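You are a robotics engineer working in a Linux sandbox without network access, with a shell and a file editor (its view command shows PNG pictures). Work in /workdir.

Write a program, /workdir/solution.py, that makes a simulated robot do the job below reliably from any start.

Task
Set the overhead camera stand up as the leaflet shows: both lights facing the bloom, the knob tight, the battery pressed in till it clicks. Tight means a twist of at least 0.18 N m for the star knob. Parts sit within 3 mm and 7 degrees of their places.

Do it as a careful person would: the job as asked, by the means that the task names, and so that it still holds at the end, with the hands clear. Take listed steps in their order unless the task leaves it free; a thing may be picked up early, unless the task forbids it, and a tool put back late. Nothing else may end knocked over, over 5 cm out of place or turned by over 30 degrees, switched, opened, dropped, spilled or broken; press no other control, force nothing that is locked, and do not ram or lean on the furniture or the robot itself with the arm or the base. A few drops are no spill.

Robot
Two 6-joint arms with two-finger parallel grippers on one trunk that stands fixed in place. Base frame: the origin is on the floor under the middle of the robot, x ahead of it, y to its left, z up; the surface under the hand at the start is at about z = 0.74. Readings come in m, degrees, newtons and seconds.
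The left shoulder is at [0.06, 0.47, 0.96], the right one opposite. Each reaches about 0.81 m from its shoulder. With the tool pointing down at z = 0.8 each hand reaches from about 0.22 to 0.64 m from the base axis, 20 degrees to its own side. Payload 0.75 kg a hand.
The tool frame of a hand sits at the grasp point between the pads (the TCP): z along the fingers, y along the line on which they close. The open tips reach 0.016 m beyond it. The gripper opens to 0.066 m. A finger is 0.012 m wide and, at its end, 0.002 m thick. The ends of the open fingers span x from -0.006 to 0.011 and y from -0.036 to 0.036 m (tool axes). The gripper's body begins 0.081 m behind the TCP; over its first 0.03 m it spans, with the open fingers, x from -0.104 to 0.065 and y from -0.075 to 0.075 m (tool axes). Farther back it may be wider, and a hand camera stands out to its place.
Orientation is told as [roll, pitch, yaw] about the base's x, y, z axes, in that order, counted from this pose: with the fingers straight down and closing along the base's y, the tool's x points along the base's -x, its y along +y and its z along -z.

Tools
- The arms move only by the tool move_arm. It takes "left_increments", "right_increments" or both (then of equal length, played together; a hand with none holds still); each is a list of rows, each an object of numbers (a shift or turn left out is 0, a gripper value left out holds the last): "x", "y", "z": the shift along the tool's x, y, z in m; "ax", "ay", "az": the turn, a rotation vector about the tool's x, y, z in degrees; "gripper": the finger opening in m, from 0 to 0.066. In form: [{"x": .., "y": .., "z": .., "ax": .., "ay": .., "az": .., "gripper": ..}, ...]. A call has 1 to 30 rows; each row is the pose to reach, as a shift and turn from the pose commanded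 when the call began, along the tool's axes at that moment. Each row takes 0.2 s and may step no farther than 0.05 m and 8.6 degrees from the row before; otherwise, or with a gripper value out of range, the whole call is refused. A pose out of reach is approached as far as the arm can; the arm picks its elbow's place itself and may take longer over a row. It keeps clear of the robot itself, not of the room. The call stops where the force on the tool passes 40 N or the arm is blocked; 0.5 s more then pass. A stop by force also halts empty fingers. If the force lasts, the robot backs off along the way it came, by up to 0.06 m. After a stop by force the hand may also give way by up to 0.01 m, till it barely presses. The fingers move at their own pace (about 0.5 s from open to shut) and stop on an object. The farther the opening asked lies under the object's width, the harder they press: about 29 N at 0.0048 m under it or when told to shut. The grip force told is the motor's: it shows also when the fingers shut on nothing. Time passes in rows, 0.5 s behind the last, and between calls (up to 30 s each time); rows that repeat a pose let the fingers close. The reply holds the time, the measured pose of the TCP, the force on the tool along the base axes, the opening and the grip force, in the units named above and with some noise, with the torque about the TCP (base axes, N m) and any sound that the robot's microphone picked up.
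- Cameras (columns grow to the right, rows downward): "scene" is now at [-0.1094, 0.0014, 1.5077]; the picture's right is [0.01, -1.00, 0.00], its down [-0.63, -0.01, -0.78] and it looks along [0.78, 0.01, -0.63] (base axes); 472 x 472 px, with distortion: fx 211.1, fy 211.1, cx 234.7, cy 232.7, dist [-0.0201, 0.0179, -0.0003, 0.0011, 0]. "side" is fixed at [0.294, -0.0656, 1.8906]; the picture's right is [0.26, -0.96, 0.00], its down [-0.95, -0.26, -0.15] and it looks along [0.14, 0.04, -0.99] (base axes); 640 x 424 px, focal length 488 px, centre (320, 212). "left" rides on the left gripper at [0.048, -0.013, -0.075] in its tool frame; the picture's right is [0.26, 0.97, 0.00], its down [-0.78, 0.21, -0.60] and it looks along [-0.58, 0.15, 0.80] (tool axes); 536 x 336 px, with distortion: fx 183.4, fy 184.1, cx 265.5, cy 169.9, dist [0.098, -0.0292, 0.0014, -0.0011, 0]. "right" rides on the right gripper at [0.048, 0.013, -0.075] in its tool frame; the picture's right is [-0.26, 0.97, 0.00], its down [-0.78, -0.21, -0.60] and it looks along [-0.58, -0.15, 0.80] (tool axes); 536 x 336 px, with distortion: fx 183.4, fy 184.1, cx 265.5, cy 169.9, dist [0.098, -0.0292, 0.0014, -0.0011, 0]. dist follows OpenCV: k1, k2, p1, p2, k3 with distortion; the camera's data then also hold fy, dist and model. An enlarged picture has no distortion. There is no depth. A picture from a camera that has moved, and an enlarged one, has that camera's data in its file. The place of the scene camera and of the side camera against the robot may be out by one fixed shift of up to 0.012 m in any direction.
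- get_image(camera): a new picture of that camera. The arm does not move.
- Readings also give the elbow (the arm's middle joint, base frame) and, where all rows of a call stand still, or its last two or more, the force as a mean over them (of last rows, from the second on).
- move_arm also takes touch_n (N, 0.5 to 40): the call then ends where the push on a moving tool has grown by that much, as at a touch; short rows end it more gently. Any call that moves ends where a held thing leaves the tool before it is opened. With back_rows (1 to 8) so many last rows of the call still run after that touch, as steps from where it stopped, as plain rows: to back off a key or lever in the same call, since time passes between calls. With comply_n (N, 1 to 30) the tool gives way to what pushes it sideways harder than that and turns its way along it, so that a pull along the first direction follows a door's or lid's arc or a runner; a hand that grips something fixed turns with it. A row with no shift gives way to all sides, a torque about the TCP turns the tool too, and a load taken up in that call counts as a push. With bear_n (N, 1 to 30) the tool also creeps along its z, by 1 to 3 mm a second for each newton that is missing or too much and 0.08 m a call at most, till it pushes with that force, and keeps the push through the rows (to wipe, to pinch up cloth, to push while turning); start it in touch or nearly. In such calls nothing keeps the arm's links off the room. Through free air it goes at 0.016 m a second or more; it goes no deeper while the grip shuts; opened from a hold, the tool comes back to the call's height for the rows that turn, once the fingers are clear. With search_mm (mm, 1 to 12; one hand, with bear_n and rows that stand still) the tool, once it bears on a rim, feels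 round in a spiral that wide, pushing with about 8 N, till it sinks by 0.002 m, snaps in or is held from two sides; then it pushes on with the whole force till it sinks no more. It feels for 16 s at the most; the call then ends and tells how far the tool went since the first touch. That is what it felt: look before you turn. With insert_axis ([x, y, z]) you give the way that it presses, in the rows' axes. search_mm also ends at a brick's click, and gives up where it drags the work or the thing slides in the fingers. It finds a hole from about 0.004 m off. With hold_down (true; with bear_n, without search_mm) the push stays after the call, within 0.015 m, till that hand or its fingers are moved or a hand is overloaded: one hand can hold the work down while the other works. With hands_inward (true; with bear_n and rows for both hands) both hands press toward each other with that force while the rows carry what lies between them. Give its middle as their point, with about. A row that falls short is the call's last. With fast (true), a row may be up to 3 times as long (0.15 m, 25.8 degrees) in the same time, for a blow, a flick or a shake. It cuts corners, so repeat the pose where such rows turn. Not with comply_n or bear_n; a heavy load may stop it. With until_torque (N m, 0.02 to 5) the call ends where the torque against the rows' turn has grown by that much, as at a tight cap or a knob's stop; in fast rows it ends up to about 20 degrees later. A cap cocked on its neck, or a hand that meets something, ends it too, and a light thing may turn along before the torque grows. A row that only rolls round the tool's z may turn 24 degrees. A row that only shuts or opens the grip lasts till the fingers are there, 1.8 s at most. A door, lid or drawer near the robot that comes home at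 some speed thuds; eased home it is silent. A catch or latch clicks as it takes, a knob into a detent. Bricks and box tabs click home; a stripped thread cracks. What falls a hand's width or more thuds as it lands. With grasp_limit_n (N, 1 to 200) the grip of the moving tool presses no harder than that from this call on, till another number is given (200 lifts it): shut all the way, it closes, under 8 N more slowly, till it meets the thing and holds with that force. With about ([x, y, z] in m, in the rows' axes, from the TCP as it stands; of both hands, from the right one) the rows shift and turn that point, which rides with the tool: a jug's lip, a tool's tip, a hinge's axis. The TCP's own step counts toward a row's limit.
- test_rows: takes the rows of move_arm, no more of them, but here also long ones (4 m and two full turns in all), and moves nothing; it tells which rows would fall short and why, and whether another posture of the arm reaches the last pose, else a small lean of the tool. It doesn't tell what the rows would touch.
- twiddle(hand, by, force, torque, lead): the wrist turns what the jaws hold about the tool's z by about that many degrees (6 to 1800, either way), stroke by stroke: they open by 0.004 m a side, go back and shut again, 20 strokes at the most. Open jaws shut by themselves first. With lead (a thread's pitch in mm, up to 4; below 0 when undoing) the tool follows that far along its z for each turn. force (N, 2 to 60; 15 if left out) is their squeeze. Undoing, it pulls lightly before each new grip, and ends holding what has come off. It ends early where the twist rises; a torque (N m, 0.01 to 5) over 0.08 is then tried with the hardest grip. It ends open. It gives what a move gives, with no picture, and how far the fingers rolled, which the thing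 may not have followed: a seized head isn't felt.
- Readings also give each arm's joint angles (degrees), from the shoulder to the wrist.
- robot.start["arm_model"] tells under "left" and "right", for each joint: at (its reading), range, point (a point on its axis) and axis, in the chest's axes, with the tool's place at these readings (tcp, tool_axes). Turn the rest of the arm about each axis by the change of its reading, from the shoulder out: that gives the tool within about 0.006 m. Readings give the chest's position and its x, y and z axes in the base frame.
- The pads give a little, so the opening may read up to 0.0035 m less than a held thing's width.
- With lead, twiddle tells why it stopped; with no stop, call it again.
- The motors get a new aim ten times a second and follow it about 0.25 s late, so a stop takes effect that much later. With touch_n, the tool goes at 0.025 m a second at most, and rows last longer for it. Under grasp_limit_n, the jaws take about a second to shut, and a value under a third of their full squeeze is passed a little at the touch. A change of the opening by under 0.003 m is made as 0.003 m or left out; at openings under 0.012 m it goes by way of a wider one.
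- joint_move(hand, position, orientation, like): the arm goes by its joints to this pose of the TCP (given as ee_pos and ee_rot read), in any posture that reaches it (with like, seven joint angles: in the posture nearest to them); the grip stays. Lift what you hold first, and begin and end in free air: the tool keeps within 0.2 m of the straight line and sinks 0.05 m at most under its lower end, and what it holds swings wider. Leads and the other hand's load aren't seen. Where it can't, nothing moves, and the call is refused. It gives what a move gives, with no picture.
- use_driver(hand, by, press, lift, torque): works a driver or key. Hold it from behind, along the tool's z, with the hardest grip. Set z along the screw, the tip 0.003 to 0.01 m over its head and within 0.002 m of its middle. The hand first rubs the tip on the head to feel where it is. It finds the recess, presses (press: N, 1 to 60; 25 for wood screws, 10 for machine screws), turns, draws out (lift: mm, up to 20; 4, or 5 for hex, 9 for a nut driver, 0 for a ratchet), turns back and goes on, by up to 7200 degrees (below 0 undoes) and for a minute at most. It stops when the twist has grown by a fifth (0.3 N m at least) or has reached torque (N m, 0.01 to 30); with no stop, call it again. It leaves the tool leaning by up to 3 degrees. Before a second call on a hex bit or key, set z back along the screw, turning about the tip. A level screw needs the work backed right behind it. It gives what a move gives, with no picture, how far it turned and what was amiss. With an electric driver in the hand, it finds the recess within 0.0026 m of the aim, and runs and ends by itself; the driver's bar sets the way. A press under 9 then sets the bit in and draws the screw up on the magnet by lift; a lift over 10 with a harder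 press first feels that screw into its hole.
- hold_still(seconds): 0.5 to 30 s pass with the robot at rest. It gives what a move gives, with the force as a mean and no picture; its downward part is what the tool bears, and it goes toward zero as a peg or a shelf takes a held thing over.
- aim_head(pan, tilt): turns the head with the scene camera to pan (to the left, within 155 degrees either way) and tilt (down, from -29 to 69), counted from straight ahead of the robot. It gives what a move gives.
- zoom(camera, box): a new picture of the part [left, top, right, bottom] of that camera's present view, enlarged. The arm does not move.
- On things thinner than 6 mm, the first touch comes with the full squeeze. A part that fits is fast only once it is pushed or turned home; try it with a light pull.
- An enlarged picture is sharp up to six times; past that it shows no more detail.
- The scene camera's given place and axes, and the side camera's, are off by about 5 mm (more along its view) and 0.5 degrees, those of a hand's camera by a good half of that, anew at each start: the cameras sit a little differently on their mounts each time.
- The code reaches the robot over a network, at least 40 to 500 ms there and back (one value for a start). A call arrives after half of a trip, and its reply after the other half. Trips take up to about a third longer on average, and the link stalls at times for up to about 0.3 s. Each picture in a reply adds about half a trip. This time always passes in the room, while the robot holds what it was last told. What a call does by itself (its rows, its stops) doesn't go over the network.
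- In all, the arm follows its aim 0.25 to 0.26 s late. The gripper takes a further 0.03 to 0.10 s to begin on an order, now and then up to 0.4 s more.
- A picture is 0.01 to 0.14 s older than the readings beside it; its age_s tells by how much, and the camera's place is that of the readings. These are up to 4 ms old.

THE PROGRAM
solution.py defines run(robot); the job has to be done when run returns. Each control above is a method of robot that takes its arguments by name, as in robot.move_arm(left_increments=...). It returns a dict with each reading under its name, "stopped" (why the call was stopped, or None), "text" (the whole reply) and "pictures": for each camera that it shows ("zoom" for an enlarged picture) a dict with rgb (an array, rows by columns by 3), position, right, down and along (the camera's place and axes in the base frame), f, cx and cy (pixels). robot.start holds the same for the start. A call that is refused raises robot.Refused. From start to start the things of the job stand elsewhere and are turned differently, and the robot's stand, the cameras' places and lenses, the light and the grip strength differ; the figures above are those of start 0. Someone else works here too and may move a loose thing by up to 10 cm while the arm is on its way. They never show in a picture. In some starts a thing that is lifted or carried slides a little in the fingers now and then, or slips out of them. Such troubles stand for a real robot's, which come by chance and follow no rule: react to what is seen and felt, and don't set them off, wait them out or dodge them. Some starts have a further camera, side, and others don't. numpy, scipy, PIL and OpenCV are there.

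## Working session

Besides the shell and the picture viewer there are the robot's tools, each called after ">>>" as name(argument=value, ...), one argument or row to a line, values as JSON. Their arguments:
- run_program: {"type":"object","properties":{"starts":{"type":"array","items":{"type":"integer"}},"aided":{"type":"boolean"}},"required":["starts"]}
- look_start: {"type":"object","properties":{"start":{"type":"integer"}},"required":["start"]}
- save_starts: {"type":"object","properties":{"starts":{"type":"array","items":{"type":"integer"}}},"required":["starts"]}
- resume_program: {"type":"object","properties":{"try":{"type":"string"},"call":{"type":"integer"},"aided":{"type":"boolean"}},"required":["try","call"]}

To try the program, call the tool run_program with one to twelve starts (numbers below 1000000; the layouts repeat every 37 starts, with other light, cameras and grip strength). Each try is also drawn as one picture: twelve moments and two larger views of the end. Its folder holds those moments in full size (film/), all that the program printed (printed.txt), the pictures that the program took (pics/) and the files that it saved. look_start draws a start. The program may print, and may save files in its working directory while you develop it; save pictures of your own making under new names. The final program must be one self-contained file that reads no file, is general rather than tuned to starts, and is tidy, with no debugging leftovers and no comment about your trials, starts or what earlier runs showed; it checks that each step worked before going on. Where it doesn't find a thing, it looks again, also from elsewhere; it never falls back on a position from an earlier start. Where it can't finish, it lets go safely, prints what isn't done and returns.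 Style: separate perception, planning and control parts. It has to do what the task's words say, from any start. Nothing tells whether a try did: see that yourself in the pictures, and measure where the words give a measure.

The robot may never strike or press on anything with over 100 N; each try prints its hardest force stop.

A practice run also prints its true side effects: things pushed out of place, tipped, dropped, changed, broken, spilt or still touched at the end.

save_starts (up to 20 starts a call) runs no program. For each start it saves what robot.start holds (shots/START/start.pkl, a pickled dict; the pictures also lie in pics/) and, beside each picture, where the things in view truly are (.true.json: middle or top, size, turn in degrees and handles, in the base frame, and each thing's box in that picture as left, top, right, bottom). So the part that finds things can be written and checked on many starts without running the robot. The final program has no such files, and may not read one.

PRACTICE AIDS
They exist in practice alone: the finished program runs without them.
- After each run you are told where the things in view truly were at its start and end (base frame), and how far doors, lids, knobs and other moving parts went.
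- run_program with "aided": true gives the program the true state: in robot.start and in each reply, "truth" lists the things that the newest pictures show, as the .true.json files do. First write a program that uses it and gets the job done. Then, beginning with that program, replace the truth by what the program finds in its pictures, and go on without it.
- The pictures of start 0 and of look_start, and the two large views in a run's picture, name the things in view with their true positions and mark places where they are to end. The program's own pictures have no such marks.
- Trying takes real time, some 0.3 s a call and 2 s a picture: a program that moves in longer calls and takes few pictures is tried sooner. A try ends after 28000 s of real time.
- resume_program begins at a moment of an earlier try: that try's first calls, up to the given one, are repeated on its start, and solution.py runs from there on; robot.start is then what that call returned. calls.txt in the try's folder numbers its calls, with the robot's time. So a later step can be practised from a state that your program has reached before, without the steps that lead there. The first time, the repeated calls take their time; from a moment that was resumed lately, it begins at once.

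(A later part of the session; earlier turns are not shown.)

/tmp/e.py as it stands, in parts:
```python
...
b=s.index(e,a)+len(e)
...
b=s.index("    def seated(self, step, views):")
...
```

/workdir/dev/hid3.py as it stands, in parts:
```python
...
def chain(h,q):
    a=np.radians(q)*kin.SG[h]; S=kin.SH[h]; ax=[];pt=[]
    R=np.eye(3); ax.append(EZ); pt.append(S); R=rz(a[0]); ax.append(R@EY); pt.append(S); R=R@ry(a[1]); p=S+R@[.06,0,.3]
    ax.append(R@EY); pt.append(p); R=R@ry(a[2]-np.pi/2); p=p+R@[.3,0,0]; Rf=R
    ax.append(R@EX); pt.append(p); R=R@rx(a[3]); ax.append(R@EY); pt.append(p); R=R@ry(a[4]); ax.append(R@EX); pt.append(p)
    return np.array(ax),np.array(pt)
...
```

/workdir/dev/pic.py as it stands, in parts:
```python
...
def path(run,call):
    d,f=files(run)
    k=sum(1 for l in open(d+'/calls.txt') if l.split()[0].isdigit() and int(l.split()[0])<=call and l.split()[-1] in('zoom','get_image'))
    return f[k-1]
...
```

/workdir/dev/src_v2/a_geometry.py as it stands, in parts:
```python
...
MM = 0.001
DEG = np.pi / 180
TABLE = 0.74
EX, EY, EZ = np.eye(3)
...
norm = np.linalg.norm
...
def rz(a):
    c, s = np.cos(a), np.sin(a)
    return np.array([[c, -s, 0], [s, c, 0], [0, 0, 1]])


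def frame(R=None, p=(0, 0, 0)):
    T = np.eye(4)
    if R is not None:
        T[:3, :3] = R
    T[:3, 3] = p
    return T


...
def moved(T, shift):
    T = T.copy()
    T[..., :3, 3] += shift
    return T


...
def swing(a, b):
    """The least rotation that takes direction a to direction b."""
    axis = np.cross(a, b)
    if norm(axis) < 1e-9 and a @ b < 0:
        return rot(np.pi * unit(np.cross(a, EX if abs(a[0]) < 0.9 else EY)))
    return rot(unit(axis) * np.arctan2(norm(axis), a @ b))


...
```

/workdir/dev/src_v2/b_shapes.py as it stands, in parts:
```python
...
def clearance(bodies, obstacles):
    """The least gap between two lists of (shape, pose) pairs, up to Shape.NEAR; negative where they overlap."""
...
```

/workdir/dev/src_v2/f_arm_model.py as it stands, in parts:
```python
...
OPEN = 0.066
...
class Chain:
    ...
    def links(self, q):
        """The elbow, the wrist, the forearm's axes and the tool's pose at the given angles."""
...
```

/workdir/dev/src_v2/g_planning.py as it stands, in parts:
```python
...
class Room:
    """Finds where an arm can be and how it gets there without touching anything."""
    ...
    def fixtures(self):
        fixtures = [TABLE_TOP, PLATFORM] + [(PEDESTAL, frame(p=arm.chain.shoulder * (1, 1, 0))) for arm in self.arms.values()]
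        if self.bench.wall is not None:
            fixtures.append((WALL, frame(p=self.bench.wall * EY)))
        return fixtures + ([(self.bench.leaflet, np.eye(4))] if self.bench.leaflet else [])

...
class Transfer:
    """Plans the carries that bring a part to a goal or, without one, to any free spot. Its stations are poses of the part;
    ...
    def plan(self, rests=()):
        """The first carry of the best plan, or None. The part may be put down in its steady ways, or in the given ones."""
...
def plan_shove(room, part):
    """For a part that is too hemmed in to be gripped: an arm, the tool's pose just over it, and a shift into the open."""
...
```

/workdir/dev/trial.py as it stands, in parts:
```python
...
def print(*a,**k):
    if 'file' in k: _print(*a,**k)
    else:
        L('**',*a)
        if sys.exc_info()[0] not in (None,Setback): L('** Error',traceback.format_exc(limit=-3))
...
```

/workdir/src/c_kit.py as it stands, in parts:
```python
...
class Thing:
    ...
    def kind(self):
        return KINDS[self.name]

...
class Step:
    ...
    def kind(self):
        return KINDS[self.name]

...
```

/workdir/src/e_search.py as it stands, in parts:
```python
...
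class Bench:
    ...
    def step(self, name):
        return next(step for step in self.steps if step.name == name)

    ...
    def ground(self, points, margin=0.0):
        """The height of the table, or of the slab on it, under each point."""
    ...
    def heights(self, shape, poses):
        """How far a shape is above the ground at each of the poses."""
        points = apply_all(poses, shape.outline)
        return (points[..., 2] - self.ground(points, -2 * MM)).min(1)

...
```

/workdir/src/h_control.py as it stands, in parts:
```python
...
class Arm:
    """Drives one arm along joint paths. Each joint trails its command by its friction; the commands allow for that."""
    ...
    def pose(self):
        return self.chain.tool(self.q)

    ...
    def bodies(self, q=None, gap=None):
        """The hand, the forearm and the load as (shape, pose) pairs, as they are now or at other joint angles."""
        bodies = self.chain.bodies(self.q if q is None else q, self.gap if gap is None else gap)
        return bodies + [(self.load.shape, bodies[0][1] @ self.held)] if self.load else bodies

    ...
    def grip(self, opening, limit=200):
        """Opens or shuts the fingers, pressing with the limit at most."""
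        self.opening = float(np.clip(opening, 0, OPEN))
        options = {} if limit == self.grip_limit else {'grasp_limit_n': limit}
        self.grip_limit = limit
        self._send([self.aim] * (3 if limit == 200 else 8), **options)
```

View /tmp/a.png

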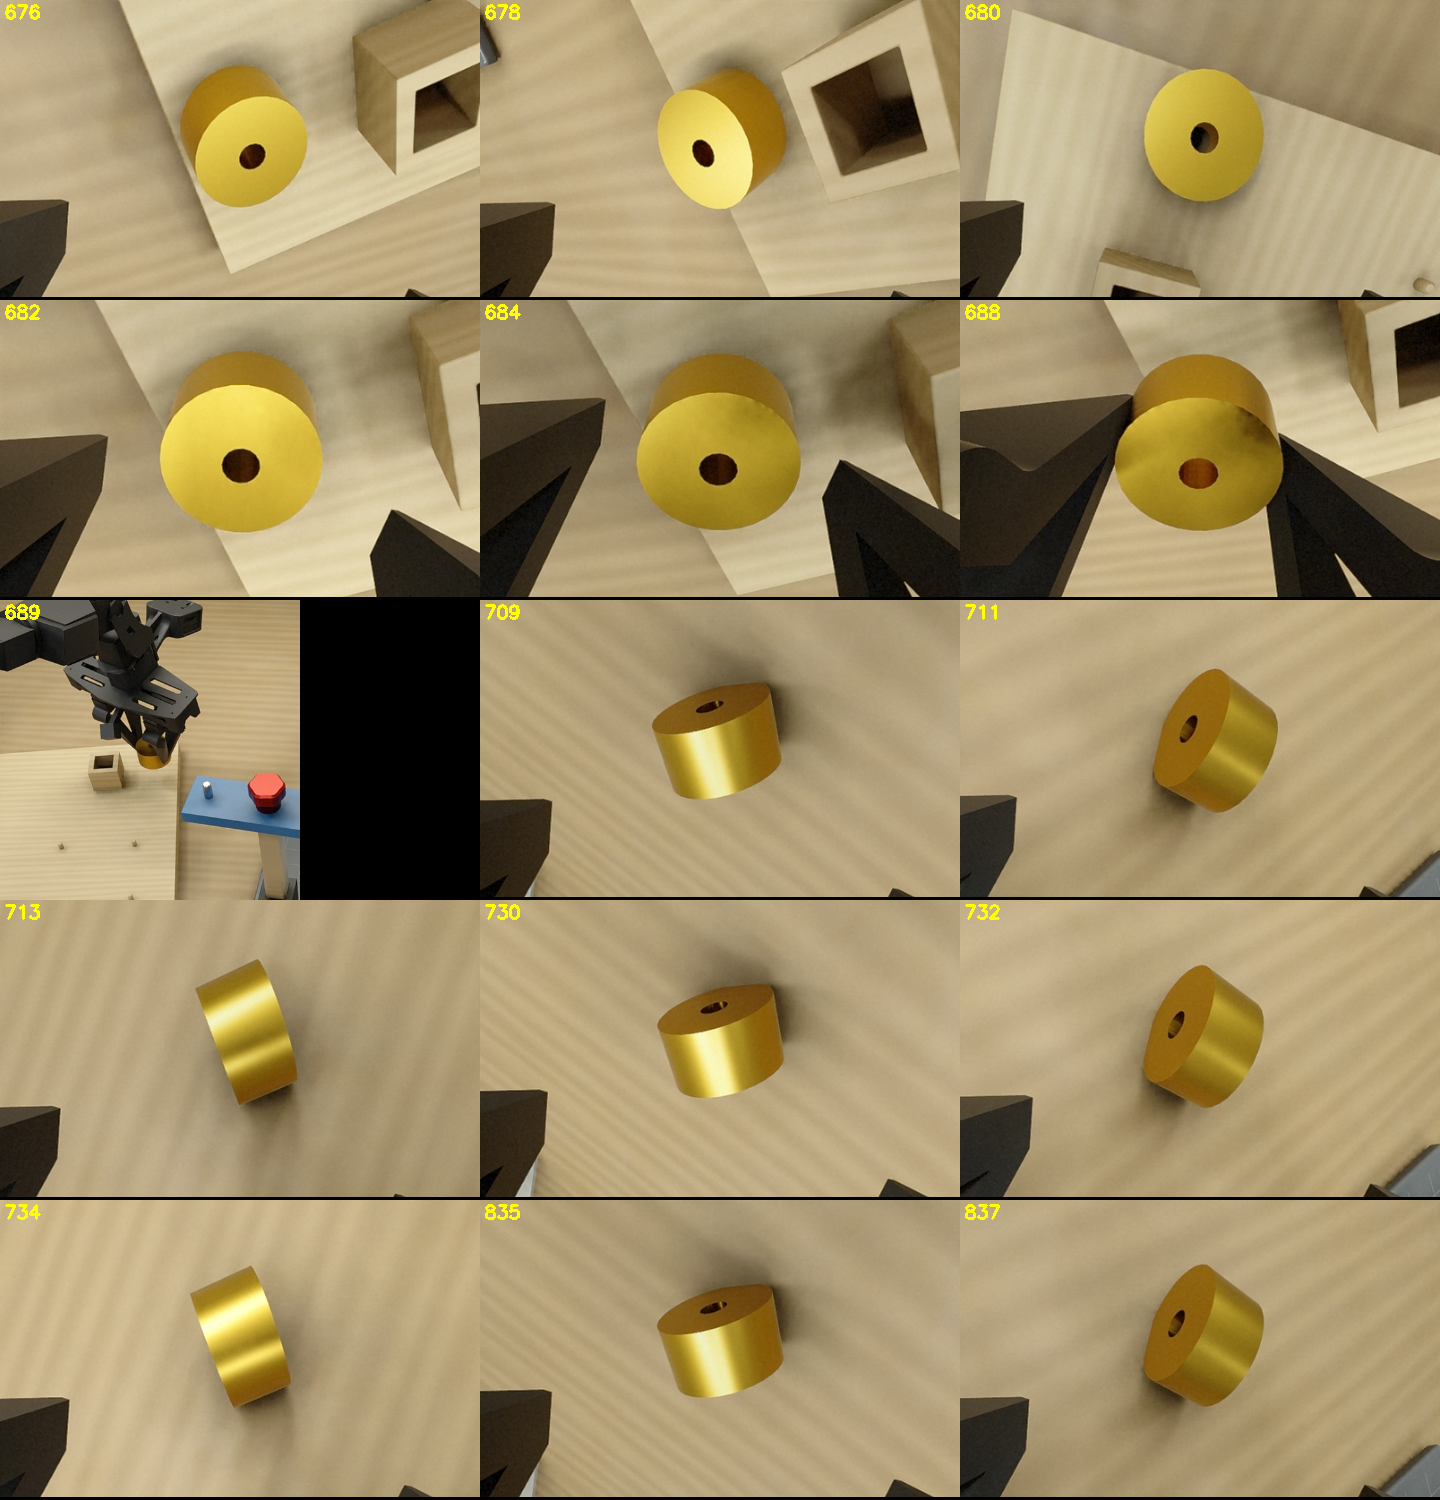

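```bash
cd /workdir; cat dev/trial.py; cat dev/rec.py; ls -d runs/*/*.pkl | tail -30
```

```text
"""dev wrapper: runs the src with logging hooks"""
import resource,glob,sys,time,pickle,traceback,os,functools as _ft
sys.path.insert(0,'/workdir/dev')
for _f in sorted(glob.glob('/workdir/src/[a-z]_*.py')): exec(compile(open(_f).read(),_f,'exec'))
from mont import mont,label
from kin import short
LONG=dict(base='base',plinth='plinth',bloom='bloom',light='light',col='column',boom='boom',knob='knob',cw='counterweight',cam='camera',bat='battery',mic='microphone',B1='parts board',B2='gear board')
np.set_printoptions(precision=1,suppress=True,linewidth=220)
K6=np.array([1e3]*3+[57.3]*3)
class G: n=0; t=0; log=None; truth={}; t0=time.time(); pic=0; job=None; last=None
def L(*a):
    if G.log is None: G.log=open('log.txt','w')
    print(f'{G.n:4d} {time.time()-G.t0:4.0f}s',*a,file=G.log,flush=True)
class Rec:
    def __init__(s,robot): s.r=robot; s.start=robot.start; s.Refused=robot.Refused; s.calls=open('moves.txt','w')
    def __getattr__(s,name):
        f=getattr(s.r,name)
        def call(**k):
            try: r=f(**k)
            except s.Refused as e: L('REFUSED',name,str(e)[:200]); raise
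            G.n+=1
            for t in r.get('truth',[]):
                n=LONG.get(short.get(t['name']))
                if n: G.truth[n]=[u for u in G.truth.get(n,[]) if n=='light' and u[1]==G.n]+[(t,G.n)]
            if 'left_ee_pos' in r:
                G.last=r; h=k.get('hand') or ('left' if 'left_increments' in k else 'right')
                extra=[l for l in r['text'].split('\n') if l and not l.startswith(('stops so far','t:','left_','right_','chest','head',"left joints","right joints"))]
                if extra: L('  !',' '.join(extra)[:230])
                print(G.n,r['t'],name,h,len(k.get(h+'_increments',[])),{a:b for a,b in k.items() if a not in('left_increments','right_increments','position','orientation','like','hand')},r[h+'_ee_pos'],r[h+'_force'],r[h+'_torque'],r[h+'_finger_gap'],r[h+'_grip_force'],file=s.calls,flush=True)
            return r
        return call
def tr(thing):
    c=G.truth.get(thing.name)
    if not c or thing.pose is None: return ''
    t,n=min(c,key=lambda u:norm(thing.middle-u[0]['centre']))
    return f'[err {(thing.middle-t["centre"])*1e3} tilt {np.arccos(np.clip(thing.pose[2,2],-1,1))/DEG:.0f}/{t["tilt"]}{" old" if G.n-n>6 else ""}]'
def draw(view,items,others=()):
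    im=(255*(view.rgb/255.)**0.7).astype('u1')
    for k,(shape,pose) in enumerate(items):
        m=EdgeMatch(view,shape,pose,list(others)+items[:k]+items[k+1:],3)
        for u,v in m.pixels: cv2.circle(im,(int(round(u*16)),int(round(v*16))),11,((0,255,0),(255,0,255),(0,255,255))[k],-1,cv2.LINE_AA,4)
    return im
def save(tag,ims):
    os.makedirs('v',exist_ok=True); ims=[cv2.resize(i,(i.shape[1]*336//i.shape[0],336)) for i in ims]
    cv2.imwrite(f'v/{G.n:04d}_{tag}.jpg',label(np.hstack(ims),f'{G.n} {tag}')[...,::-1],[1,88])
def hook(owner,name,before=None,after=None):
    f=owner[name] if isinstance(owner,dict) else getattr(owner,name)
    @_ft.wraps(f)
    def g(*a,**k):
        c=before(*a,**k) if before else None; t=time.time(); r=f(*a,**k); G.dt=time.time()-t
        if after: after(r,c,*a,**k)
        return r
    if isinstance(owner,dict): owner[name]=g
    else: setattr(owner,name,g)
def _fe(r,c,views,guesses,others=(),*a,**k): G.fits=(views,r,others)
hook(globals(),'fit_edges',None,_fe)
hook(Evidence,'merit',None,lambda r,c,s,fit:G.__dict__.get('ms',[]).append((r,G.fits)))
DUMP=set()
def _r0(s,views,guesses,widths,focus=None):
    G.ms=[]
    if list(guesses)[0].name in DUMP:
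        os.makedirs('d',exist_ok=True); vs=[copy.copy(v) for v in views]
        for v in vs: v.__dict__.pop('palette',None); v.smooth=None
        pickle.dump((vs,guesses,widths,focus,s.bench,{n:G.truth.get(n) for n in [t.name for t in guesses]},sys._getframe(2).f_code.co_name),open(f'd/{G.n:04d}.pkl','wb'))
def _refit(r,c,s,views,guesses,*a,**k):
    m,G.fits=G.ms[0]; b=max(G.ms,key=lambda e:e[0]); n=len(G.ms)
    if b[0]>m+0.15: m,G.fits=b
    if list(guesses)[0].shape.ragged: m,G.fits=G.ms[-1]; n-=1
    G.ms=[]; r=f'{m:.2f}'+('' if r else ' FAIL')+(' REGAIN' if n>1 else '')
    _,fits,others=G.fits; th=list(guesses)
    L('   refit',sys._getframe(2).f_code.co_name,r,*[f'| {t.name} s{f.support:.2f} n{f.count} d{offset(frame(g.pose[:3,:3],apply(g.pose,t.shape.middle)),frame(f.pose[:3,:3],apply(f.pose,t.shape.middle)))*K6}' for t,f,g in zip(th,fits,guesses.values())],tr(th[0]))
    save(th[0].name.replace(' ',''),[draw(v,[(f.shape,f.pose) for f in fits],others) for v in [v for v in views if v.size[0]!=v.size[1] or len(views)<4][:3]])
hook(Eyes,'refit',_r0,_refit)
def _fp(r,c,views,thing,bench,near=None,*a,**k):
    if near is None: G.searched=getattr(G,'searched',[])+[f'{thing.name[:4]}{r[1]:.1f}']; return
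    if r[0] is None: L('   find',thing.name,'NONE'); save('none',[v.rgb for v in views]); return
    T=Thing(thing.name,r[0].pose); L('   find',thing.name,f'{r[1]:.2f} s{r[0].support:.2f} moved {(T.middle-near)*1e3} {G.dt:.1f}s',tr(T)); save('find_'+thing.name,[draw(v,[(T.shape,T.pose)]) for v in views[:3]])
hook(globals(),'find_part',None,_fp)
def _fps(r,c,view,bench,parts):
    L('survey',f'front {bench.front:.3f} wall {bench.wall:.2f}',f'base {bench["base"].pose[:2,3]*1e3} {heading(bench["base"].pose)/DEG:.0f}',[p.name for p in parts if p.pose is None],*getattr(G,'searched',[]),f'{G.dt:.0f}s',f'{resource.getrusage(0).ru_maxrss/1024:.0f}MB'); G.searched=[]
    im=(255*(view.rgb/255.)**0.7).astype('u1')
    for t in bench.things():
        for u,v in EdgeMatch(view,t.shape,t.pose,(),3).pixels: cv2.circle(im,(int(u),int(v)),1,(0,255,0),-1)
    os.makedirs('v',exist_ok=True); cv2.imwrite(f'v/{G.n:04d}_survey.jpg',im[...,::-1])
hook(globals(),'find_parts',None,_fps)
def _ss(r,c,s,cal,camera,slab):
    v,f,o=G.fits; f=f[0]; e=cal._error(cal.values,*cal.sightings[-1]) if len(cal.sightings)>c else None; cal._hand_out(); G.cal=cal
    G.cl=getattr(G,'cl',[])+[f'{camera[0]}{slab.name[0]}{f.support*10:.0f}'+('-' if e is None else f'/{(e**2).mean():.1f}')]
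    if e is None or (e**2).mean()>6: save('cal',[draw(v[0],[(f.shape,f.pose)],o)])
hook(Eyes,'sight_slab',lambda s,cal,*a:len(cal.sightings),_ss)
def _cal(r,c,s):
    cal=G.cal; L('calibrated',r,' '.join(G.cl),'| final',' '.join(f'{(cal._error(cal.values,*x)**2).mean():.1f}' for x in cal.sightings)); G.cl=[]; cal._hand_out()
    for h in HANDS: L('   ',h,cal.values[cal.FIELDS[h]]/np.r_[[DEG]*6,[MM]*3,[DEG]*3,[MM]*3,[DEG]*2])
    L('    scene',cal.scene_error*K6,*[tr(t) for t in s.bench.slabs.values()])
hook(Worker,'calibrate',None,_cal)
def _plan(r,c,s,*a):
    if r is None: L(' plan',s.part.name,'NONE',len(s.openings),f'{G.dt:.1f}s'); return
    g=r.grip.tool; tl=lambda P:f'{np.arccos(min(1,-(P@g)[2,2]))/DEG:.0f}'
    L(' plan',s.part.name,'held' if s.holder else '',r.arm.hand,f'cost {r.cost:.1f} last {r.last} w{r.grip.width*1e3:.0f} tip {apply(g,FINGERTIP)*1e3} tilts {tl(r.start)}>{tl(r.end)} open {r.opening*1e3:.0f},{r.end_opening*1e3:.0f} to {r.end[:3,3]*1e3} st {len(s.stations)} chk {len(s.openings)} {G.dt:.1f}s')
hook(Transfer,'plan',None,_plan)
hook(Room,'route',None,lambda r,c,s,arm,goal:G.dt>1.5 and L('   route',r is not None and len(r),f'{G.dt:.1f}s'))
hook(Room,'lookout',None,lambda r,c,*a,**k:(G.dt>1.5 or r is None) and L('   lookout',r is not None,f'{G.dt:.1f}s'))
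hook(Worker,'take_hold',None,lambda r,c,s,arm,th,g,o:L('  hold',th.name,f'gap {arm.gap*1e3:.1f}/{g.width*1e3:.0f}',offset(th.pose@g.tool,arm.pose)*K6))
hook(Worker,'drag_base',lambda s,arm,g,goal:L(' drag',arm.hand,f'w{g.width*1e3:.0f} tilt {np.arccos(-g.tool[2,2])/DEG:.0f}',offset(s.bench['base'].pose,goal)*K6),None)
def _mj(r,c,s,step,p,*a,**k):
    arm=next((a for a in s.arms.values() if a.load is p),None); T=p.kind.like(step.target,p.pose); f=np.array(p.kind.foot,float)
    L('  joint',p.name,(apply(p.pose,f)-apply(T,f))@step.target[:3,:3]*1e3,offset(T,p.pose)[3:]/DEG,f'entry {p.kind.entry*1e3:.0f} gap {arm.gap*1e3 if arm else 0:.1f}',tr(p))
hook(Eyes,'measure_joint',None,_mj)
_print=print
def print(*a,**k):
    if 'file' in k: _print(*a,**k)
    else:
        L('**',*a)
        if sys.exc_info()[0] not in (None,Setback): L('** Error',traceback.format_exc(limit=-3))
hook(globals(),'plan_slide',None,lambda r,c,room,fixed,*a:L(' slide',len(r),r[-1][:2,3]*1e3,f'{heading(r[-1])/DEG:.0f} awk {awkwardness(r[[0,-1]],room)} {G.dt:.0f}s'))
hook(Job,'do',lambda s,step:L('== step',step.name),None)
def _fr(r,c,s,thing,views): L('   rock',thing.name,offset(c,thing.pose)*K6,f'{G.dt:.1f}s')
hook(Eyes,'follow_rocking',lambda s,thing,views:thing.pose,_fr)
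def _fs(r,c,views,pose,covers):
    a=angle(r[:3,2],pose[:3,2])/DEG
    if a>1: L('   stalk turned',f'{a:.0f}')
hook(globals(),'find_stalk',None,_fs)
hook(Job,'blockers',None,lambda r,c,s,part,*a:(r[0] or not r[1]) and L('** blockers of',part.name,[b.name for b in r[0]]))
hook(Worker,'inspect',None,lambda r,c,s,step:L('** inspect',step.name,r))
def dump(w,name):
    r=w.eyes.robot; w.eyes.robot=None
    for a in w.arms.values(): a.robot=None
    pickle.dump((G.n,{h:{k:v for k,v in a.__dict__.items() if k!='partner'} for h,a in w.arms.items()},w.bench,w.eyes.lenses,w.eyes.scene_error),open(name+'.pkl','wb')); w.eyes.robot=r
    for a in w.arms.values(): a.robot=r
    L('== saved',name)
def restore(robot,path):
    G.n,arms,bench,lenses,err=pickle.load(open(path,'rb')); w=Worker.__new__(Worker); w.arms={}
    for h,d in arms.items(): a=w.arms[h]=Arm.__new__(Arm); a.clicked=False; a.__dict__.update(d); a.robot=robot; a.chain.__dict__.setdefault('stops',np.array([[-174,-103,3,-174,-104,-174],[174,69,177,174,125,174]])*DEG)
    w.arms['left'].partner,w.arms['right'].partner=w.arms['right'],w.arms['left']
    w.bench=bench; w.room=Room(bench,w.arms); w.eyes=Eyes.__new__(Eyes); w.eyes.__dict__.update(robot=robot,arms=w.arms,bench=bench,lenses=lenses,scene_error=err)
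    return w
hook(Arm,'thread',lambda *a:G.n,lambda r,c,s,p,m:L('   thread',G.n-c,f'miss {r*1e3:.1f} z {(apply(s.pose,p)-m)[2]*1e3:.1f}'))
hook(globals(),'plan_shove',None,lambda r,c,room,part:L('** shove',part.name,r[0].hand,f'tilt {np.arccos(-r[1][2,2])/DEG:.0f}',apply(inv(part.pose)@r[1],FINGERTIP)*1e3,r[2]*1e3,f'{G.dt:.1f}s'))
VERB=False
def _v(tag):
    def f(r,c,s,*a,**k):
        if VERB and s.load and getattr(G,'step',None):
            st=G.step; L('      ',tag,'foot',st.miss(s.load.pose)*1e3,'tcp',s.pose[:3,3]*1e3,'rot',offset(st.kind.like(st.target,s.load.pose),s.load.pose)[3:]/DEG,'q',(s.q/DEG*10).round(1))
    return f
hook(Arm,'_move',None,_v('move'))
hook(Job,'do',lambda s,step:setattr(G,'step',step),None)
hook(globals(),'plan_touch',None,lambda r,c,room,part,*a:L('** touch',part.name,r[0].hand,f'tilt {np.arccos(-r[1][2,2])/DEG:.0f}',f'{G.dt:.1f}s'))
def no_push_home():
    f=Worker.push_home
    Worker.push_home=staticmethod(lambda arm,step,*a:None if step.kind.clicks else f(arm,step,*a))
import pickle
class Rec:
    def __init__(s,robot):
        s.r=robot; s.start=robot.start; s.Refused=robot.Refused; s.log=[]; s.tag=None; s.last=robot.start
    def __getattr__(s,name):
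        f=getattr(s.r,name)
        def call(**k):
            r=f(**k)
            if 'left_ee_pos' in r: s.last=r
            s.log.append((name,k,s.tag,{a:b for a,b in r.items() if a!='truth'})); return r
        return call
    def save(s,extra=None): pickle.dump((extra,s.log),open('log.pkl','wb'))
runs/078_start363/s4.pkl
runs/078_start363/s5.pkl
runs/078_start363/s6.pkl
runs/078_start363/s7.pkl
runs/078_start363/s8.pkl
runs/078_start363/s9.pkl
runs/078_start368/base.pkl
runs/078_start368/s0.pkl
runs/078_start368/s1.pkl
runs/078_start368/s10.pkl
runs/078_start368/s2.pkl
runs/078_start368/s3.pkl
runs/078_start368/s4.pkl
runs/078_start368/s5.pkl
runs/078_start368/s6.pkl
runs/078_start368/s7.pkl
runs/078_start368/s8.pkl
runs/078_start368/s9.pkl
runs/078_start369/base.pkl
runs/078_start369/s0.pkl
runs/078_start369/s1.pkl
runs/078_start369/s10.pkl
runs/078_start369/s2.pkl
runs/078_start369/s3.pkl
runs/078_start369/s4.pkl
runs/078_start369/s5.pkl
runs/078_start369/s6.pkl
runs/078_start369/s7.pkl
runs/078_start369/s8.pkl
runs/078_start369/s9.pkl
```

```bash
cd /workdir
cat src/a_geometry.py | sed -n 1,140p; sed -n '/^class Bench/,/^def find_slabs/p' src/e_search.py | head -130; sed -n '/^def clearance/,/^$/p' src/b_shapes.py; ls -d runs/*/s6.pkl | tail; nproc; free -g
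```

```text
"""Sets up the overhead camera stand: finds every part, turns it upright if need be, and fits it in the leaflet's order."""
import copy
import functools
import itertools
from dataclasses import dataclass, field, replace

import cv2
import numpy as np
from scipy import sparse
from scipy.linalg import block_diag
from scipy.sparse.csgraph import dijkstra
from scipy.spatial import ConvexHull, cKDTree
from scipy.spatial.transform import Rotation

# ======================================================================================================================
# Geometry: poses are 4 x 4 matrices, lengths are metres
# ======================================================================================================================

MM = 0.001
DEG = np.pi / 180
TABLE = 0.74
EX, EY, EZ = np.eye(3)
inv = np.linalg.inv
norm = np.linalg.norm


def unit(v):
    return v / np.maximum(norm(v, axis=-1, keepdims=True), 1e-12)


def rot(vector):
    return cv2.Rodrigues(np.asarray(vector, float))[0]


def rotvec(R):
    return Rotation.from_matrix(R[:3, :3]).as_rotvec()


def rx(a):
    c, s = np.cos(a), np.sin(a)
    return np.array([[1, 0, 0], [0, c, -s], [0, s, c]])


def ry(a):
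    c, s = np.cos(a), np.sin(a)
    return np.array([[c, 0, s], [0, 1, 0], [-s, 0, c]])


def rz(a):
    c, s = np.cos(a), np.sin(a)
    return np.array([[c, -s, 0], [s, c, 0], [0, 0, 1]])


def frame(R=None, p=(0, 0, 0)):
    T = np.eye(4)
    if R is not None:
        T[:3, :3] = R
    T[:3, 3] = p
    return T


def frames(rotations, positions):
    T = np.tile(np.eye(4), (len(rotations), 1, 1))
    T[:, :3, :3], T[:, :3, 3] = rotations, positions
    return T


def apply(T, points):
    return points @ T[:3, :3].T + T[:3, 3]


def apply_all(poses, points):
    """The same points under each of many poses."""
    return points @ poses[:, :3, :3].transpose(0, 2, 1) + poses[:, None, :3, 3]


def at(*millimetres, turn=0.0):
    return frame(rz(turn), np.array(millimetres) * MM)


def moved(T, shift):
    T = T.copy()
    T[..., :3, 3] += shift
    return T


def backed(T, distance):
    """T drawn back along its own z."""
    return moved(T, -distance * T[..., :3, 2])


def nudged(T, step):
    """T shifted by step[:3] and turned about its own origin by step[3:], both along the outer axes."""
    return frame(rot(step[3:]) @ T[:3, :3], T[:3, 3] + step[:3])


def offset(A, B):
    """The step that nudges A onto B."""
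    return np.r_[B[:3, 3] - A[:3, 3], rotvec(B[:3, :3] @ A[:3, :3].T)]


def swing(a, b):
    """The least rotation that takes direction a to direction b."""
    axis = np.cross(a, b)
    if norm(axis) < 1e-9 and a @ b < 0:
        return rot(np.pi * unit(np.cross(a, EX if abs(a[0]) < 0.9 else EY)))
    return rot(unit(axis) * np.arctan2(norm(axis), a @ b))


def angle(a, b):
    return np.arctan2(norm(np.cross(a, b)), a @ b)


def heading(T):
    return np.arctan2(T[1, 0] - T[0, 1], T[0, 0] + T[1, 1])


def wrap(a, period=2 * np.pi):
    return (a + period / 2) % period - period / 2


def ramp(value, zero, one):
    return np.clip((value - zero) / (one - zero), 0, 1)


def directions(count):
    """Unit vectors spread evenly over the sphere."""
    z, turn = 1 - (2 * np.arange(count) + 1) / count, np.arange(count) * np.pi * (3 - np.sqrt(5))
    return np.c_[np.sqrt(1 - z * z) * np.cos(turn), np.sqrt(1 - z * z) * np.sin(turn), z]


def thinned(points, spacing):
    return points[np.unique(np.round(points / spacing), axis=0, return_index=True)[1]]


class Setback(Exception):
    """A step went wrong and has to be tried again."""
class Bench:
    """What is known of the table and of all that stands on it."""

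    def __init__(self):
        self.slabs = {name: Thing(name) for name in SLABS}
        self.parts = [Thing(name) for name, _, _ in LEAFLET]
        self.steps = [Step(name, self[parent], place) for name, parent, place in LEAFLET]
        self.front = self.wall = self.leaflet = self.bare = None

    def __getitem__(self, name):
        return self.slabs.get(name) or next(part for part in self.parts if part.name == name)

    def step(self, name):
        return next(step for step in self.steps if step.name == name)

    def things(self, but=()):
        return [thing for thing in [*self.slabs.values(), *self.parts] if thing.pose is not None and thing not in but]

    def bodies(self, but=()):
        return [(thing.shape, thing.pose) for thing in self.things(but)]

    def loose(self, but=()):
        """The parts whose places are known and that are not fitted yet."""
        return [part for part in self.parts if part.pose is not None and not part.parent and part not in but]

    def neighbours(self, part, pose, within):
        """The loose parts that are within a distance of a part at a pose, the nearest first."""
        gaps = {other: clearance([(other.shape, other.pose)], [(part.shape, pose)]) for other in self.loose([part])}
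        return sorted((other for other in gaps if gaps[other] < within), key=gaps.get)

    def burdens(self, part):
        """The loose parts that would be raised or toppled if a part were lifted."""
        def gap(other, lift):
            return clearance([(other.shape, other.pose)], [(part.shape, moved(part.pose, lift * EZ))])

        return [other for other in self.neighbours(part, part.pose, 0.02)
                if min(gap(other, lift) for lift in (0.006, 0.012, 0.02, 0.03, 0.04)) < min(gap(other, 0), 0) - 1.5 * MM]

    def riders(self, thing):
        """All the parts that are fitted on a thing."""
        return [rider for part in self.parts if part.parent is thing for rider in [part, *self.riders(part)]]

    def shift(self, thing, pose):
        """Moves a thing together with all that is fitted on it."""
        for rider in self.riders(thing):
            rider.pose = pose @ inv(thing.pose) @ rider.pose
        thing.pose = pose

    def ground(self, points, margin=0.0):
        """The height of the table, or of the slab on it, under each point."""
        heights = np.full(points.shape[:-1], TABLE)
        for slab in self.slabs.values():
            if slab.pose is not None:
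                top = slab.shape.solids[0].corners.max(0) + (margin, margin, 0)
                local = (points[..., :2] - slab.pose[:2, 3]) @ slab.pose[:2, :2]
                heights[(np.abs(local[..., 0]) < top[0]) & (np.abs(local[..., 1]) < top[1])] = TABLE + top[2]
        return heights

    def heights(self, shape, poses):
        """How far a shape is above the ground at each of the poses."""
        points = apply_all(poses, shape.outline)
        return (points[..., 2] - self.ground(points, -2 * MM)).min(1)

    def inside(self, points):
        """How far the points lie from the table's front edge and from the wall."""
        return np.minimum(points[..., 0] - self.front, points[..., 1] - self.wall)

    def holders(self, name):
        return [self.slabs[board].pose @ place for board, place in HOLDERS.get(name, ()) if self.slabs[board].pose is not None]

    def clutter(self, but):
        """Points on the table, in plan, that nothing should be put on: parts, rims, holes, cloths."""
        points = [apply(thing.pose, thing.shape.edge_points if thing.name in BOARDS else thing.shape.cloud) for thing in self.things(but)]
        points += [pose[None, :3, 3] for name in HOLDERS for pose in self.holders(name)]
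        covered = self.bare.places(np.argwhere(cv2.morphologyEx((self.bare.grid < 0.5).astype(np.uint8), cv2.MORPH_OPEN, disc(6))))
        return np.vstack([np.vstack(points)[:, :2], covered[self.ground(covered) == TABLE][::3]])

    def foreign(self, view):
        """Which pixels show something off the table, or the leaflet."""
        pixels = np.stack(np.meshgrid(*(np.arange(0, n, 8) for n in view.size)), -1) + 3.5
        points = view.on_level(pixels, TABLE)
        off = (self.inside(points) < 0.004) | (points[..., 1] > 0.66) | (points[..., 0] > 0.95)
        off = np.kron(off, np.ones((8, 8), bool))[:view.size[1], :view.size[0]]
        return off | view.silhouette([(self.leaflet, np.eye(4))] if self.leaflet else [])


def find_table(view, bench):
    """Finds the table's front edge, the wall at its right, the bare wood and the leaflet."""
    palette = view.palette
    bench.bare = Overhead(view, palette['wood'])
    places = bench.bare.places(np.stack(np.indices(bench.bare.grid.shape), -1))
    x, y = places[:, 0, 0], places[0, :, 1]
    rises = Overhead(view, palette['wood'] * (palette.tones[..., 2] + 1.5)).rises(0, 0)[:, np.abs(y) < 0.45]
    rises = np.percentile(rises, (30, 45, 60), axis=1).mean(0) * (x > 0.1) * (x < 0.34)
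    bench.front = x[rises >= 0.7 * rises.max()][-1]
    wooden = cv2.blur(bench.bare.grid, (3, 3))[(x > bench.front + 0.05) & (x < 0.95)] > 0.5
    bench.wall = np.median(y[wooden.argmax(1)])
    paper = (Overhead(view, palette['white']).grid > 0.5) & (bench.inside(places) > 0.03) & (y < 0.6)
    paper = (paper & (bench.ground(np.dstack([places, paper]), 0.02) == TABLE)).astype(np.uint8)
    paper = cv2.morphologyEx(cv2.morphologyEx(paper, cv2.MORPH_OPEN, disc(1)), cv2.MORPH_CLOSE, disc(2))
    outlines = cv2.findContours(paper, cv2.RETR_EXTERNAL, cv2.CHAIN_APPROX_SIMPLE)[0]
    sheet = places[cv2.morphologyEx(cv2.drawContours(paper, outlines, -1, 1, -1), cv2.MORPH_OPEN, disc(12)) > 0]
    if len(sheet):
        foot = cv2.convexHull((sheet[sheet[:, 0] < sheet[:, 0].min() + 0.15] / MM).astype(np.float32))
        heights = TABLE / MM + np.array([0, 270])
        bench.leaflet = Shape(30).prism(cv2.approxPolyDP(foot, 5, True)[:, 0], heights, 'white', lean=90).finish(100)


def flat(pose):
    return frame(rz(heading(pose)), [*pose[:2, 3], TABLE])


ON_TABLE = spread((15 * MM, 15 * MM, 0.3 * MM), (0.4 * DEG, 0.4 * DEG, 6 * DEG))


def find_slabs(view, bench):
def clearance(bodies, obstacles):
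    """The least gap between two lists of (shape, pose) pairs, up to Shape.NEAR; negative where they overlap."""
    least = Shape.NEAR
    for (a, pose_a), (b, pose_b) in itertools.product(bodies, obstacles):
        middle = (apply(pose_a, a.middle) - pose_b[:3, 3]) @ pose_b[:3, :3]
        if norm(middle - np.clip(middle, b.low, b.high)) < a.radius + least:
            between = inv(pose_b) @ pose_a
            least = min(least, b.nearest(apply(between, a.cloud)), a.nearest(apply(inv(between), b.cloud)))
    return least
runs/068_start340/s6.pkl
runs/068_start344/s6.pkl
runs/068_start352/s6.pkl
runs/068_start353/s6.pkl
runs/078_start353/s6.pkl
runs/078_start356/s6.pkl
runs/078_start361/s6.pkl
runs/078_start363/s6.pkl
runs/078_start368/s6.pkl
runs/078_start369/s6.pkl
2
               total        used        free      shared  buff/cache   available
Mem:               3           0           2           0           0           3
Swap:              0           0           0
```

```bash
cd /workdir; cat > dev/t_far.py <<'E'
"""offline: can a part lying at a far place be gripped?"""
import sys; sys.path.insert(0,'/workdir/dev')
import glob,time,pickle
for _f in sorted(glob.glob('/workdir/src/[a-z]_*.py')): exec(compile(open(_f).read(),_f,'exec'))
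import types
m=types.ModuleType('trial'); m.__dict__.update(globals()); sys.modules['trial']=m
np.set_printoptions(precision=2,suppress=True,linewidth=200)
def load(path):
    n,arms,bench,lenses,err=pickle.load(open(path,'rb')); A={}
    for h,d in arms.items():
        a=A[h]=Arm.__new__(Arm); a.__dict__.update(d); a.q=a.rest; a.gap=OPEN
    A['left'].partner,A['right'].partner=A['right'],A['left']
    return Room(bench,A)
def lay(part,up,yaw,xy,ground=TABLE):
    s=part.shape; R=rz(yaw)@swing(up,EZ)
    part.pose=frame(R,[*xy,ground-((s.corners-s.middle)@R[2]).min()])@frame(p=-s.middle)
if __name__=='__main__':
    room=load('runs/078_start353/s6.pkl'); b=room.bench; w=b['counterweight']
    print({h:a.chain.offsets/DEG for h,a in room.arms.items()}, b.leaflet.low,b.leaflet.high)
    for yaw in range(0,180,15):
        lay(w,EY,yaw*DEG,(0.623,0.013)); t=time.time()
        T=Transfer(room,w,b.step('counterweight').target); mv=T.plan()
        l0=T.links[:,0]==0
        print(yaw,w.pose[:3,2],'links',l0.sum(),'checked',len(T.openings),'ok0',sum(1 for k,v in T.openings.items() if T.links[k,0]==0 and v>0),mv and (mv.arm.hand,round(mv.cost,1),mv.grip.width,round(np.arccos(-(mv.start@mv.grip.tool)[2,2])/DEG)),f'{time.time()-t:.0f}s',flush=True)
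E
python3 dev/t_far.py; cat runs/081_start391/pics/713_zoom.json
```

```text
{'left': array([-1.15,  0.18,  0.22,  2.4 , -0.03,  1.08]), 'right': array([ 1.58,  0.12, -0.2 , -6.93,  2.4 ,  0.37])} [ 0.76 -0.5   0.74] [ 1.   -0.04  1.01]
0 [ 0. -1.  0.] links 16 checked 16 ok0 0 None 0s
15 [ 0.26 -0.97  0.  ] links 28 checked 29 ok0 8 ('left', np.float64(6.5), 0.0365, 47) 0s
30 [ 0.5  -0.87  0.  ] links 22 checked 54 ok0 5 ('left', np.float64(5.6), 0.0365, 47) 0s
45 [ 0.71 -0.71  0.  ] links 28 checked 2 ok0 1 ('left', np.float64(5.5), 0.0365, 45) 0s
60 [ 0.87 -0.5   0.  ] links 16 checked 2 ok0 1 ('left', np.float64(5.7), 0.0365, 47) 0s
75 [ 0.97 -0.26  0.  ] links 28 checked 25 ok0 4 ('left', np.float64(6.4), 0.0365, 47) 0s
90 [ 1. -0.  0.] links 40 checked 40 ok0 0 None 0s
105 [0.97 0.26 0.  ] links 16 checked 16 ok0 0 None 0s
120 [0.87 0.5  0.  ] links 118 checked 1376 ok0 54 None 9s
135 [0.71 0.71 0.  ] links 120 checked 1438 ok0 60 None 8s
150 [0.5  0.87 0.  ] links 128 checked 128 ok0 0 None 1s
165 [0.26 0.97 0.  ] links 66 checked 66 ok0 0 None 0s
{"position": [0.581, 0.0882, 0.9118], "right": [-0.9434, -0.2914, -0.1579], "down": [-0.2836, 0.9563, -0.0704], "along": [0.1715, -0.0217, -0.985], "f": 559.0, "cx": 245.5, "cy": 416.3, "age_s": 0.116}
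```

```bash
cd /workdir; grep -l "left the tool" runs/0[4-8]*/printed.txt runs/0[4-8]*/log.txt 2>/dev/null | while read f; do echo "== $f"; grep -h "Setback\|Not done\|set up\|left:" $f | cut -c1-130 | uniq -c | head -8; done 2>/dev/null | head -150; echo; cat runs/0[5-8]*/printed.txt | grep Setback | sed 's/row [0-9]*/row N/' | sort | uniq -c | sort -rn | head -40
```

```text
== runs/042_start26/printed.txt
      1 Setback: the left arm stopped in row 8 (left hand): the held thing left the tool; the commanded pose is now the measured one.
      1 The stand is set up.
== runs/056_start309/printed.txt
      2 Setback: the fingers did not close on the knob as they should.
      1 Setback: the left arm stopped in row 6 (left hand): the held thing left the tool; the commanded pose is now the measured one.
      1 Setback: the counterweight is not where it was.
      1 The stand is set up.
== runs/056_start313/printed.txt
      1 Setback: the base is not where it was.
      1 Setback: the left arm stopped in row 6 (left hand): the held thing left the tool; the commanded pose is now the measured one.
      1 The stand is set up.
== runs/059_start327/printed.txt
      1 Setback: the left arm stopped in row 10 (left hand): the held thing left the tool; the commanded pose is now the measured one.
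      1 The stand is set up.
== runs/059_start328/printed.txt
      1 Setback: the right arm stopped in row 8 (right hand): the held thing left the tool; the commanded pose is now the measured one.
      1 Setback: the column did not come along.
      2 Setback: the column or its place does not show.
      1 Setback: the battery is not where it was.
      1 The stand is set up.
== runs/060_start332/printed.txt
      1 Setback: the base is not where it was.
      1 Setback: the right arm stopped in row 21 (right hand): the held thing left the tool; the commanded pose is now the measured one.
      1 The stand is set up.
== runs/060_start333/printed.txt
      1 Setback: the left arm stopped in row 5 (left hand): the held thing left the tool; the commanded pose is now the measured one.
      1 The stand is set up.
== runs/067_start348/printed.txt
      1 Setback: the right arm stopped in row 8 (right hand): the held thing left the tool; the commanded pose is now the measured one.
      1 The stand is set up.
== runs/067_start352/printed.txt
      1 Setback: the left arm stopped in row 8 (left hand): the held thing left the tool; the commanded pose is now the measured one.
      1 Setback: the right arm stopped in row 7 (right hand): the held thing left the tool; the commanded pose is now the measured one.
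      1 The stand is set up.
== runs/069_start359/printed.txt
      1 Setback: a move of the right arm was refused.
      1 Setback: the right arm stopped in row 6 (right hand): the held thing left the tool; the commanded pose is now the measured one.
      1 The stand is set up.
== runs/069_start361/printed.txt
      1 Setback: the base is not where it was.
      1 Setback: the left arm stopped in row 6 (left hand): the held thing left the tool; the commanded pose is now the measured one.
      1 The stand is set up.
== runs/069_start362/printed.txt
      2 Setback: the left arm stopped in row 6 (left hand): the held thing left the tool; the commanded pose is now the measured one.
      1 The stand is set up.
== runs/070_start368/printed.txt
      1 Setback: the plinth did not come along.
      1 Setback: the plinth is not where it was.
      1 Setback: the column did not come along.
      1 Setback: the left arm stopped in row 9 (left hand): the held thing left the tool; the commanded pose is now the measured one.
      1 The stand is set up.
== runs/081_start391/printed.txt
      1 Setback: the base is not where it was.
      1 Setback: the left arm stopped in row 9 (left hand): the held thing left the tool; the commanded pose is now the measured one.
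      7 Setback: there is no way to grip the counterweight.
      1 Not done: counterweight, camera, battery, microphone.
== runs/041_start23/log.txt
      1  436  521s ** Setback: the light is not in its place.
      1  661  709s ** Setback: the left arm stopped in row 7 (left hand): the held thing left the tool; the commanded pose is now the meas
      1 1174 1155s ** left: []
== runs/043_start27/log.txt
      1   98  128s ** Setback: the right arm stopped in row 12 (right hand): the held thing left the tool; the commanded pose is now the m
      1  502  473s ** Setback: the right arm stopped in row 7 (right hand): the held thing left the tool; the commanded pose is now the me
      1  950  894s ** Setback: there is no way to grip the microphone.
      1  969  909s ** Setback: there is no way to grip the microphone.
      1  988  923s ** Setback: there is no way to grip the microphone.
      1 1007  937s ** Setback: there is no way to grip the microphone.
      1 1008  939s ** left: ['microphone']
== runs/043_start28/log.txt
      1  810  832s ** Setback: the right arm stopped in row 4 (right hand): the held thing left the tool; the commanded pose is now the me
      1 1001 1007s ** left: []
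== runs/043_start32/log.txt
      1  171  215s ** Setback: the left arm stopped in row 12 (left hand): the held thing left the tool; the commanded pose is now the mea
      1  498  525s ** Setback: the left arm stopped in row 7 (left hand): the held thing left the tool; the commanded pose is now the meas
      1  608  627s ** Setback: the knob is not where it was.
      1  735  753s ** Setback: the knob does not get tight.
      1 1052 1083s ** left: []
== runs/058_start318/log.txt
      1  311  371s ** Setback: the right arm stopped in row 9 (right hand): the held thing left the tool; the commanded pose is now the me
      1  365  422s ** Setback: the right arm stopped in row 9 (right hand): the held thing left the tool; the commanded pose is now the me
      1  929 1001s ** left: []
== runs/058_start323/log.txt
      1  316  370s ** Setback: the right arm stopped in row 8 (right hand): the held thing left the tool; the commanded pose is now the me
      1 1012 1058s ** left: []
== runs/063_start324/log.txt
      1   94  152s ** Setback: the base is not where it was.
      1  552  567s ** Setback: the left arm stopped in row 8 (left hand): the held thing left the tool; the commanded pose is now the meas
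      1  949  983s ** left: []
== runs/063_start333/log.txt
      1  396  412s ** Setback: the right arm stopped in row 7 (right hand): the held thing left the tool; the commanded pose is now the me
      1  900  950s ** left: []
== runs/064_start327/log.txt
      1   97  137s ** Setback: the base is not where it was.
      1  317  329s ** Setback: the right arm stopped in row 5 (right hand): the held thing left the tool; the commanded pose is now the me
      1  827  784s ** Setback: neither hand can get at the counterweight.
      1  846  802s ** Setback: neither hand can get at the counterweight.
      1  859  811s ** Setback: neither hand can get at the counterweight.
      1  872  820s ** Setback: neither hand can get at the counterweight.
      1  879  829s ** left: []
== runs/065_start338/log.txt
      1  154  268s ** Setback: the plinth or its place does not show.
      1  730  828s ** Setback: the left arm stopped in row 5 (left hand): the held thing left the tool; the commanded pose is now the meas
      1  752  872s ** Setback: the counterweight is not where it was.
      1 1019 1223s ** left: []
== runs/068_start352/log.txt
      1  170  207s ** Setback: the left arm stopped in row 6 (left hand): the held thing left the tool; the commanded pose is now the meas
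      1  196  228s ** Setback: the plinth is not where it was.
== runs/068_start353/log.txt
      1  171  225s ** Setback: the plinth or its place does not show.
      1  336  393s ** Setback: the right arm finds no free way.
      1  618  659s ** Setback: the left arm stopped in row 6 (left hand): the held thing left the tool; the commanded pose is now the meas
== runs/078_start369/log.txt
      1  541  644s ** Setback: the left arm stopped in row 9 (left hand): the held thing left the tool; the commanded pose is now the meas
      1 1020 1199s ** left: []

     14 Setback: the base is not where it was.
     10 Setback: the left arm stopped in row N (left hand): the held thing left the tool; the commanded pose is now the measured one.
      7 Setback: there is no way to grip the counterweight.
      6 Setback: the column is not where it was.
      6 Setback: the battery is not where it was.
      5 Setback: the right arm stopped in row N (right hand): the held thing left the tool; the commanded pose is now the measured one.
      4 Setback: the knob is not where it was.
      4 Setback: the counterweight is not where it was.
      3 Setback: the column or its place does not show.
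      3 Setback: the column did not come along.
      2 Setback: the plinth did not come along.
      2 Setback: the light is not in its place.
      2 Setback: the fingers did not close on the knob as they should.
      2 Setback: the counterweight is not in its place.
      2 Setback: the column is not in its place.
      1 Setback: the right arm finds no free way.
      1 Setback: the plinth or its place does not show.
      1 Setback: the plinth is not where it was.
      1 Setback: the plinth does not go in.
      1 Setback: the microphone is not where it was.
      1 Setback: the light is not where it was.
      1 Setback: the camera is not where it was.
      1 Setback: the boom is not where it was.
      1 Setback: a move of the right arm was refused.
```

```bash
cd /workdir; cat > dev/t_far2.py <<'E'
"""offline: coverage of recoveries for dropped parts"""
import sys; sys.path.insert(0,'/workdir/dev')
from t_far import *
STATE={'plinth':'base','bloom':'s0','light':'s2','column':'s3','boom':'s4','knob':'s5','counterweight':'s6','camera':'s7','battery':'s8','microphone':'s9'}
def cases(seed,names,n,rmin,rmax):
    rng=np.random.default_rng(seed)
    for i in range(n):
        name=names[i%len(names)]; run=rng.choice(['353','356','361','363','368','369'])
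        room=load(f'runs/078_start{run}/{STATE[name]}.pkl'); b=room.bench
        step=next(s for s in b.steps if s.name==name and not s.part); part=next(p for p in b.parts if p.name==name and not p.parent)
        if part.pose is None: continue
        lies=list(part.kind.rests)+([EY,EY] if name=='counterweight' else [])
        for _ in range(2000):
            xy=rng.uniform((0.25,-0.45),(0.8,0.45)); r=min(norm(xy-a.chain.shoulder[:2]) for a in room.arms.values())
            if not rmin<r<rmax: continue
            up=lies[rng.integers(len(lies))]; lay(part,up,rng.uniform(0,6.28),xy,b.ground(np.r_[xy,0][None])[0])
            if abs(b.heights(part.shape,part.pose[None])[0])<1e-3 and clearance([(part.shape,moved(part.pose,3*MM*EZ))],room.fixtures()+b.bodies([part]))>2*MM: break
        else: continue
        yield run,room,step,part,up,xy,r
if __name__=='__main__':
    for run,room,step,part,up,xy,r in cases(int(sys.argv[1]),sys.argv[2].split(','),int(sys.argv[3]),float(sys.argv[4]),float(sys.argv[5])):
        t=time.time(); mv=Transfer(room,part,step.target).plan(); out='grip'
        if not mv:
            try: plan_shove(room,part); out='shove'
            except Setback as e: out='NONE'
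        print(part.name,run,up.round(1),xy,f'{r:.3f}',out,f'{time.time()-t:.0f}s',flush=True)
E
export OMP_NUM_THREADS=1 OPENBLAS_NUM_THREADS=1
timeout 540 python3 dev/t_far2.py 1 counterweight,counterweight,knob,camera,battery,microphone 180 0.58 0.77 > /tmp/c1.txt 2>&1 &
timeout 540 python3 dev/t_far2.py 2 plinth,bloom,light,column,boom 120 0.58 0.77 > /tmp/c2.txt 2>&1 ; wait
cat > dev/t_far_sum.py <<'E'
import sys,re,collections
T=collections.defaultdict(lambda:collections.defaultdict(list))
for f in sys.argv[1:]:
    for l in open(f):
        m=re.match(r'(\w+) \d+ \[.*\] \[.*\] ([\d.]+) (\S+)',l)
        if not m: print(l.rstrip()[:200]); continue
        T[m[1]][int((float(m[2])-0.42)/0.04)].append(m[3])
for n,d in T.items(): print(f'{n:14}',' | '.join(f'{0.42+0.04*k:.2f}: '+' '.join(f'{a}{c}' for a,c in sorted(collections.Counter(v).items())) for k,v in sorted(d.items())))
E
python3 dev/t_far_sum.py /tmp/c1.txt /tmp/c2.txt
```

```text
counterweight  0.58: NONE1 grip15 | 0.62: grip10 | 0.66: grip14 | 0.70: NONE5 grip8 | 0.74: NONE7
knob           0.58: grip3 | 0.62: grip6 shove4 | 0.66: grip7 shove1 | 0.70: grip2 shove3 | 0.74: NONE4
camera         0.58: NONE2 grip6 | 0.62: NONE2 grip7 | 0.66: NONE1 grip6 | 0.70: NONE1 grip4 | 0.74: NONE1
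battery        0.58: grip9 | 0.62: grip7 | 0.66: grip3 | 0.70: grip1 shove3 | 0.74: NONE6 shove1
microphone     0.58: NONE1 grip8 | 0.62: grip5 | 0.66: grip8 shove1 | 0.70: grip3 | 0.74: NONE3
plinth         0.58: grip8 | 0.62: grip3 | 0.66: grip6 | 0.70: grip6 | 0.74: NONE1
bloom          0.58: NONE2 grip2 | 0.62: NONE3 grip2 | 0.66: NONE6 grip1 | 0.70: NONE5 grip1 | 0.74: NONE1 grip1
light          0.58: NONE1 grip3 shove2 | 0.62: grip2 shove2 | 0.66: shove4 | 0.70: NONE6 grip1 | 0.74: NONE2 grip1
column         0.58: shove2 | 0.62: grip2 shove1 | 0.66: grip1 shove7 | 0.70: NONE2 grip2 shove3 | 0.74: NONE4
boom           0.58: grip2 | 0.62: grip5 shove1 | 0.66: grip2 shove2 | 0.70: NONE1 grip3 shove3 | 0.74: NONE4 grip1
```

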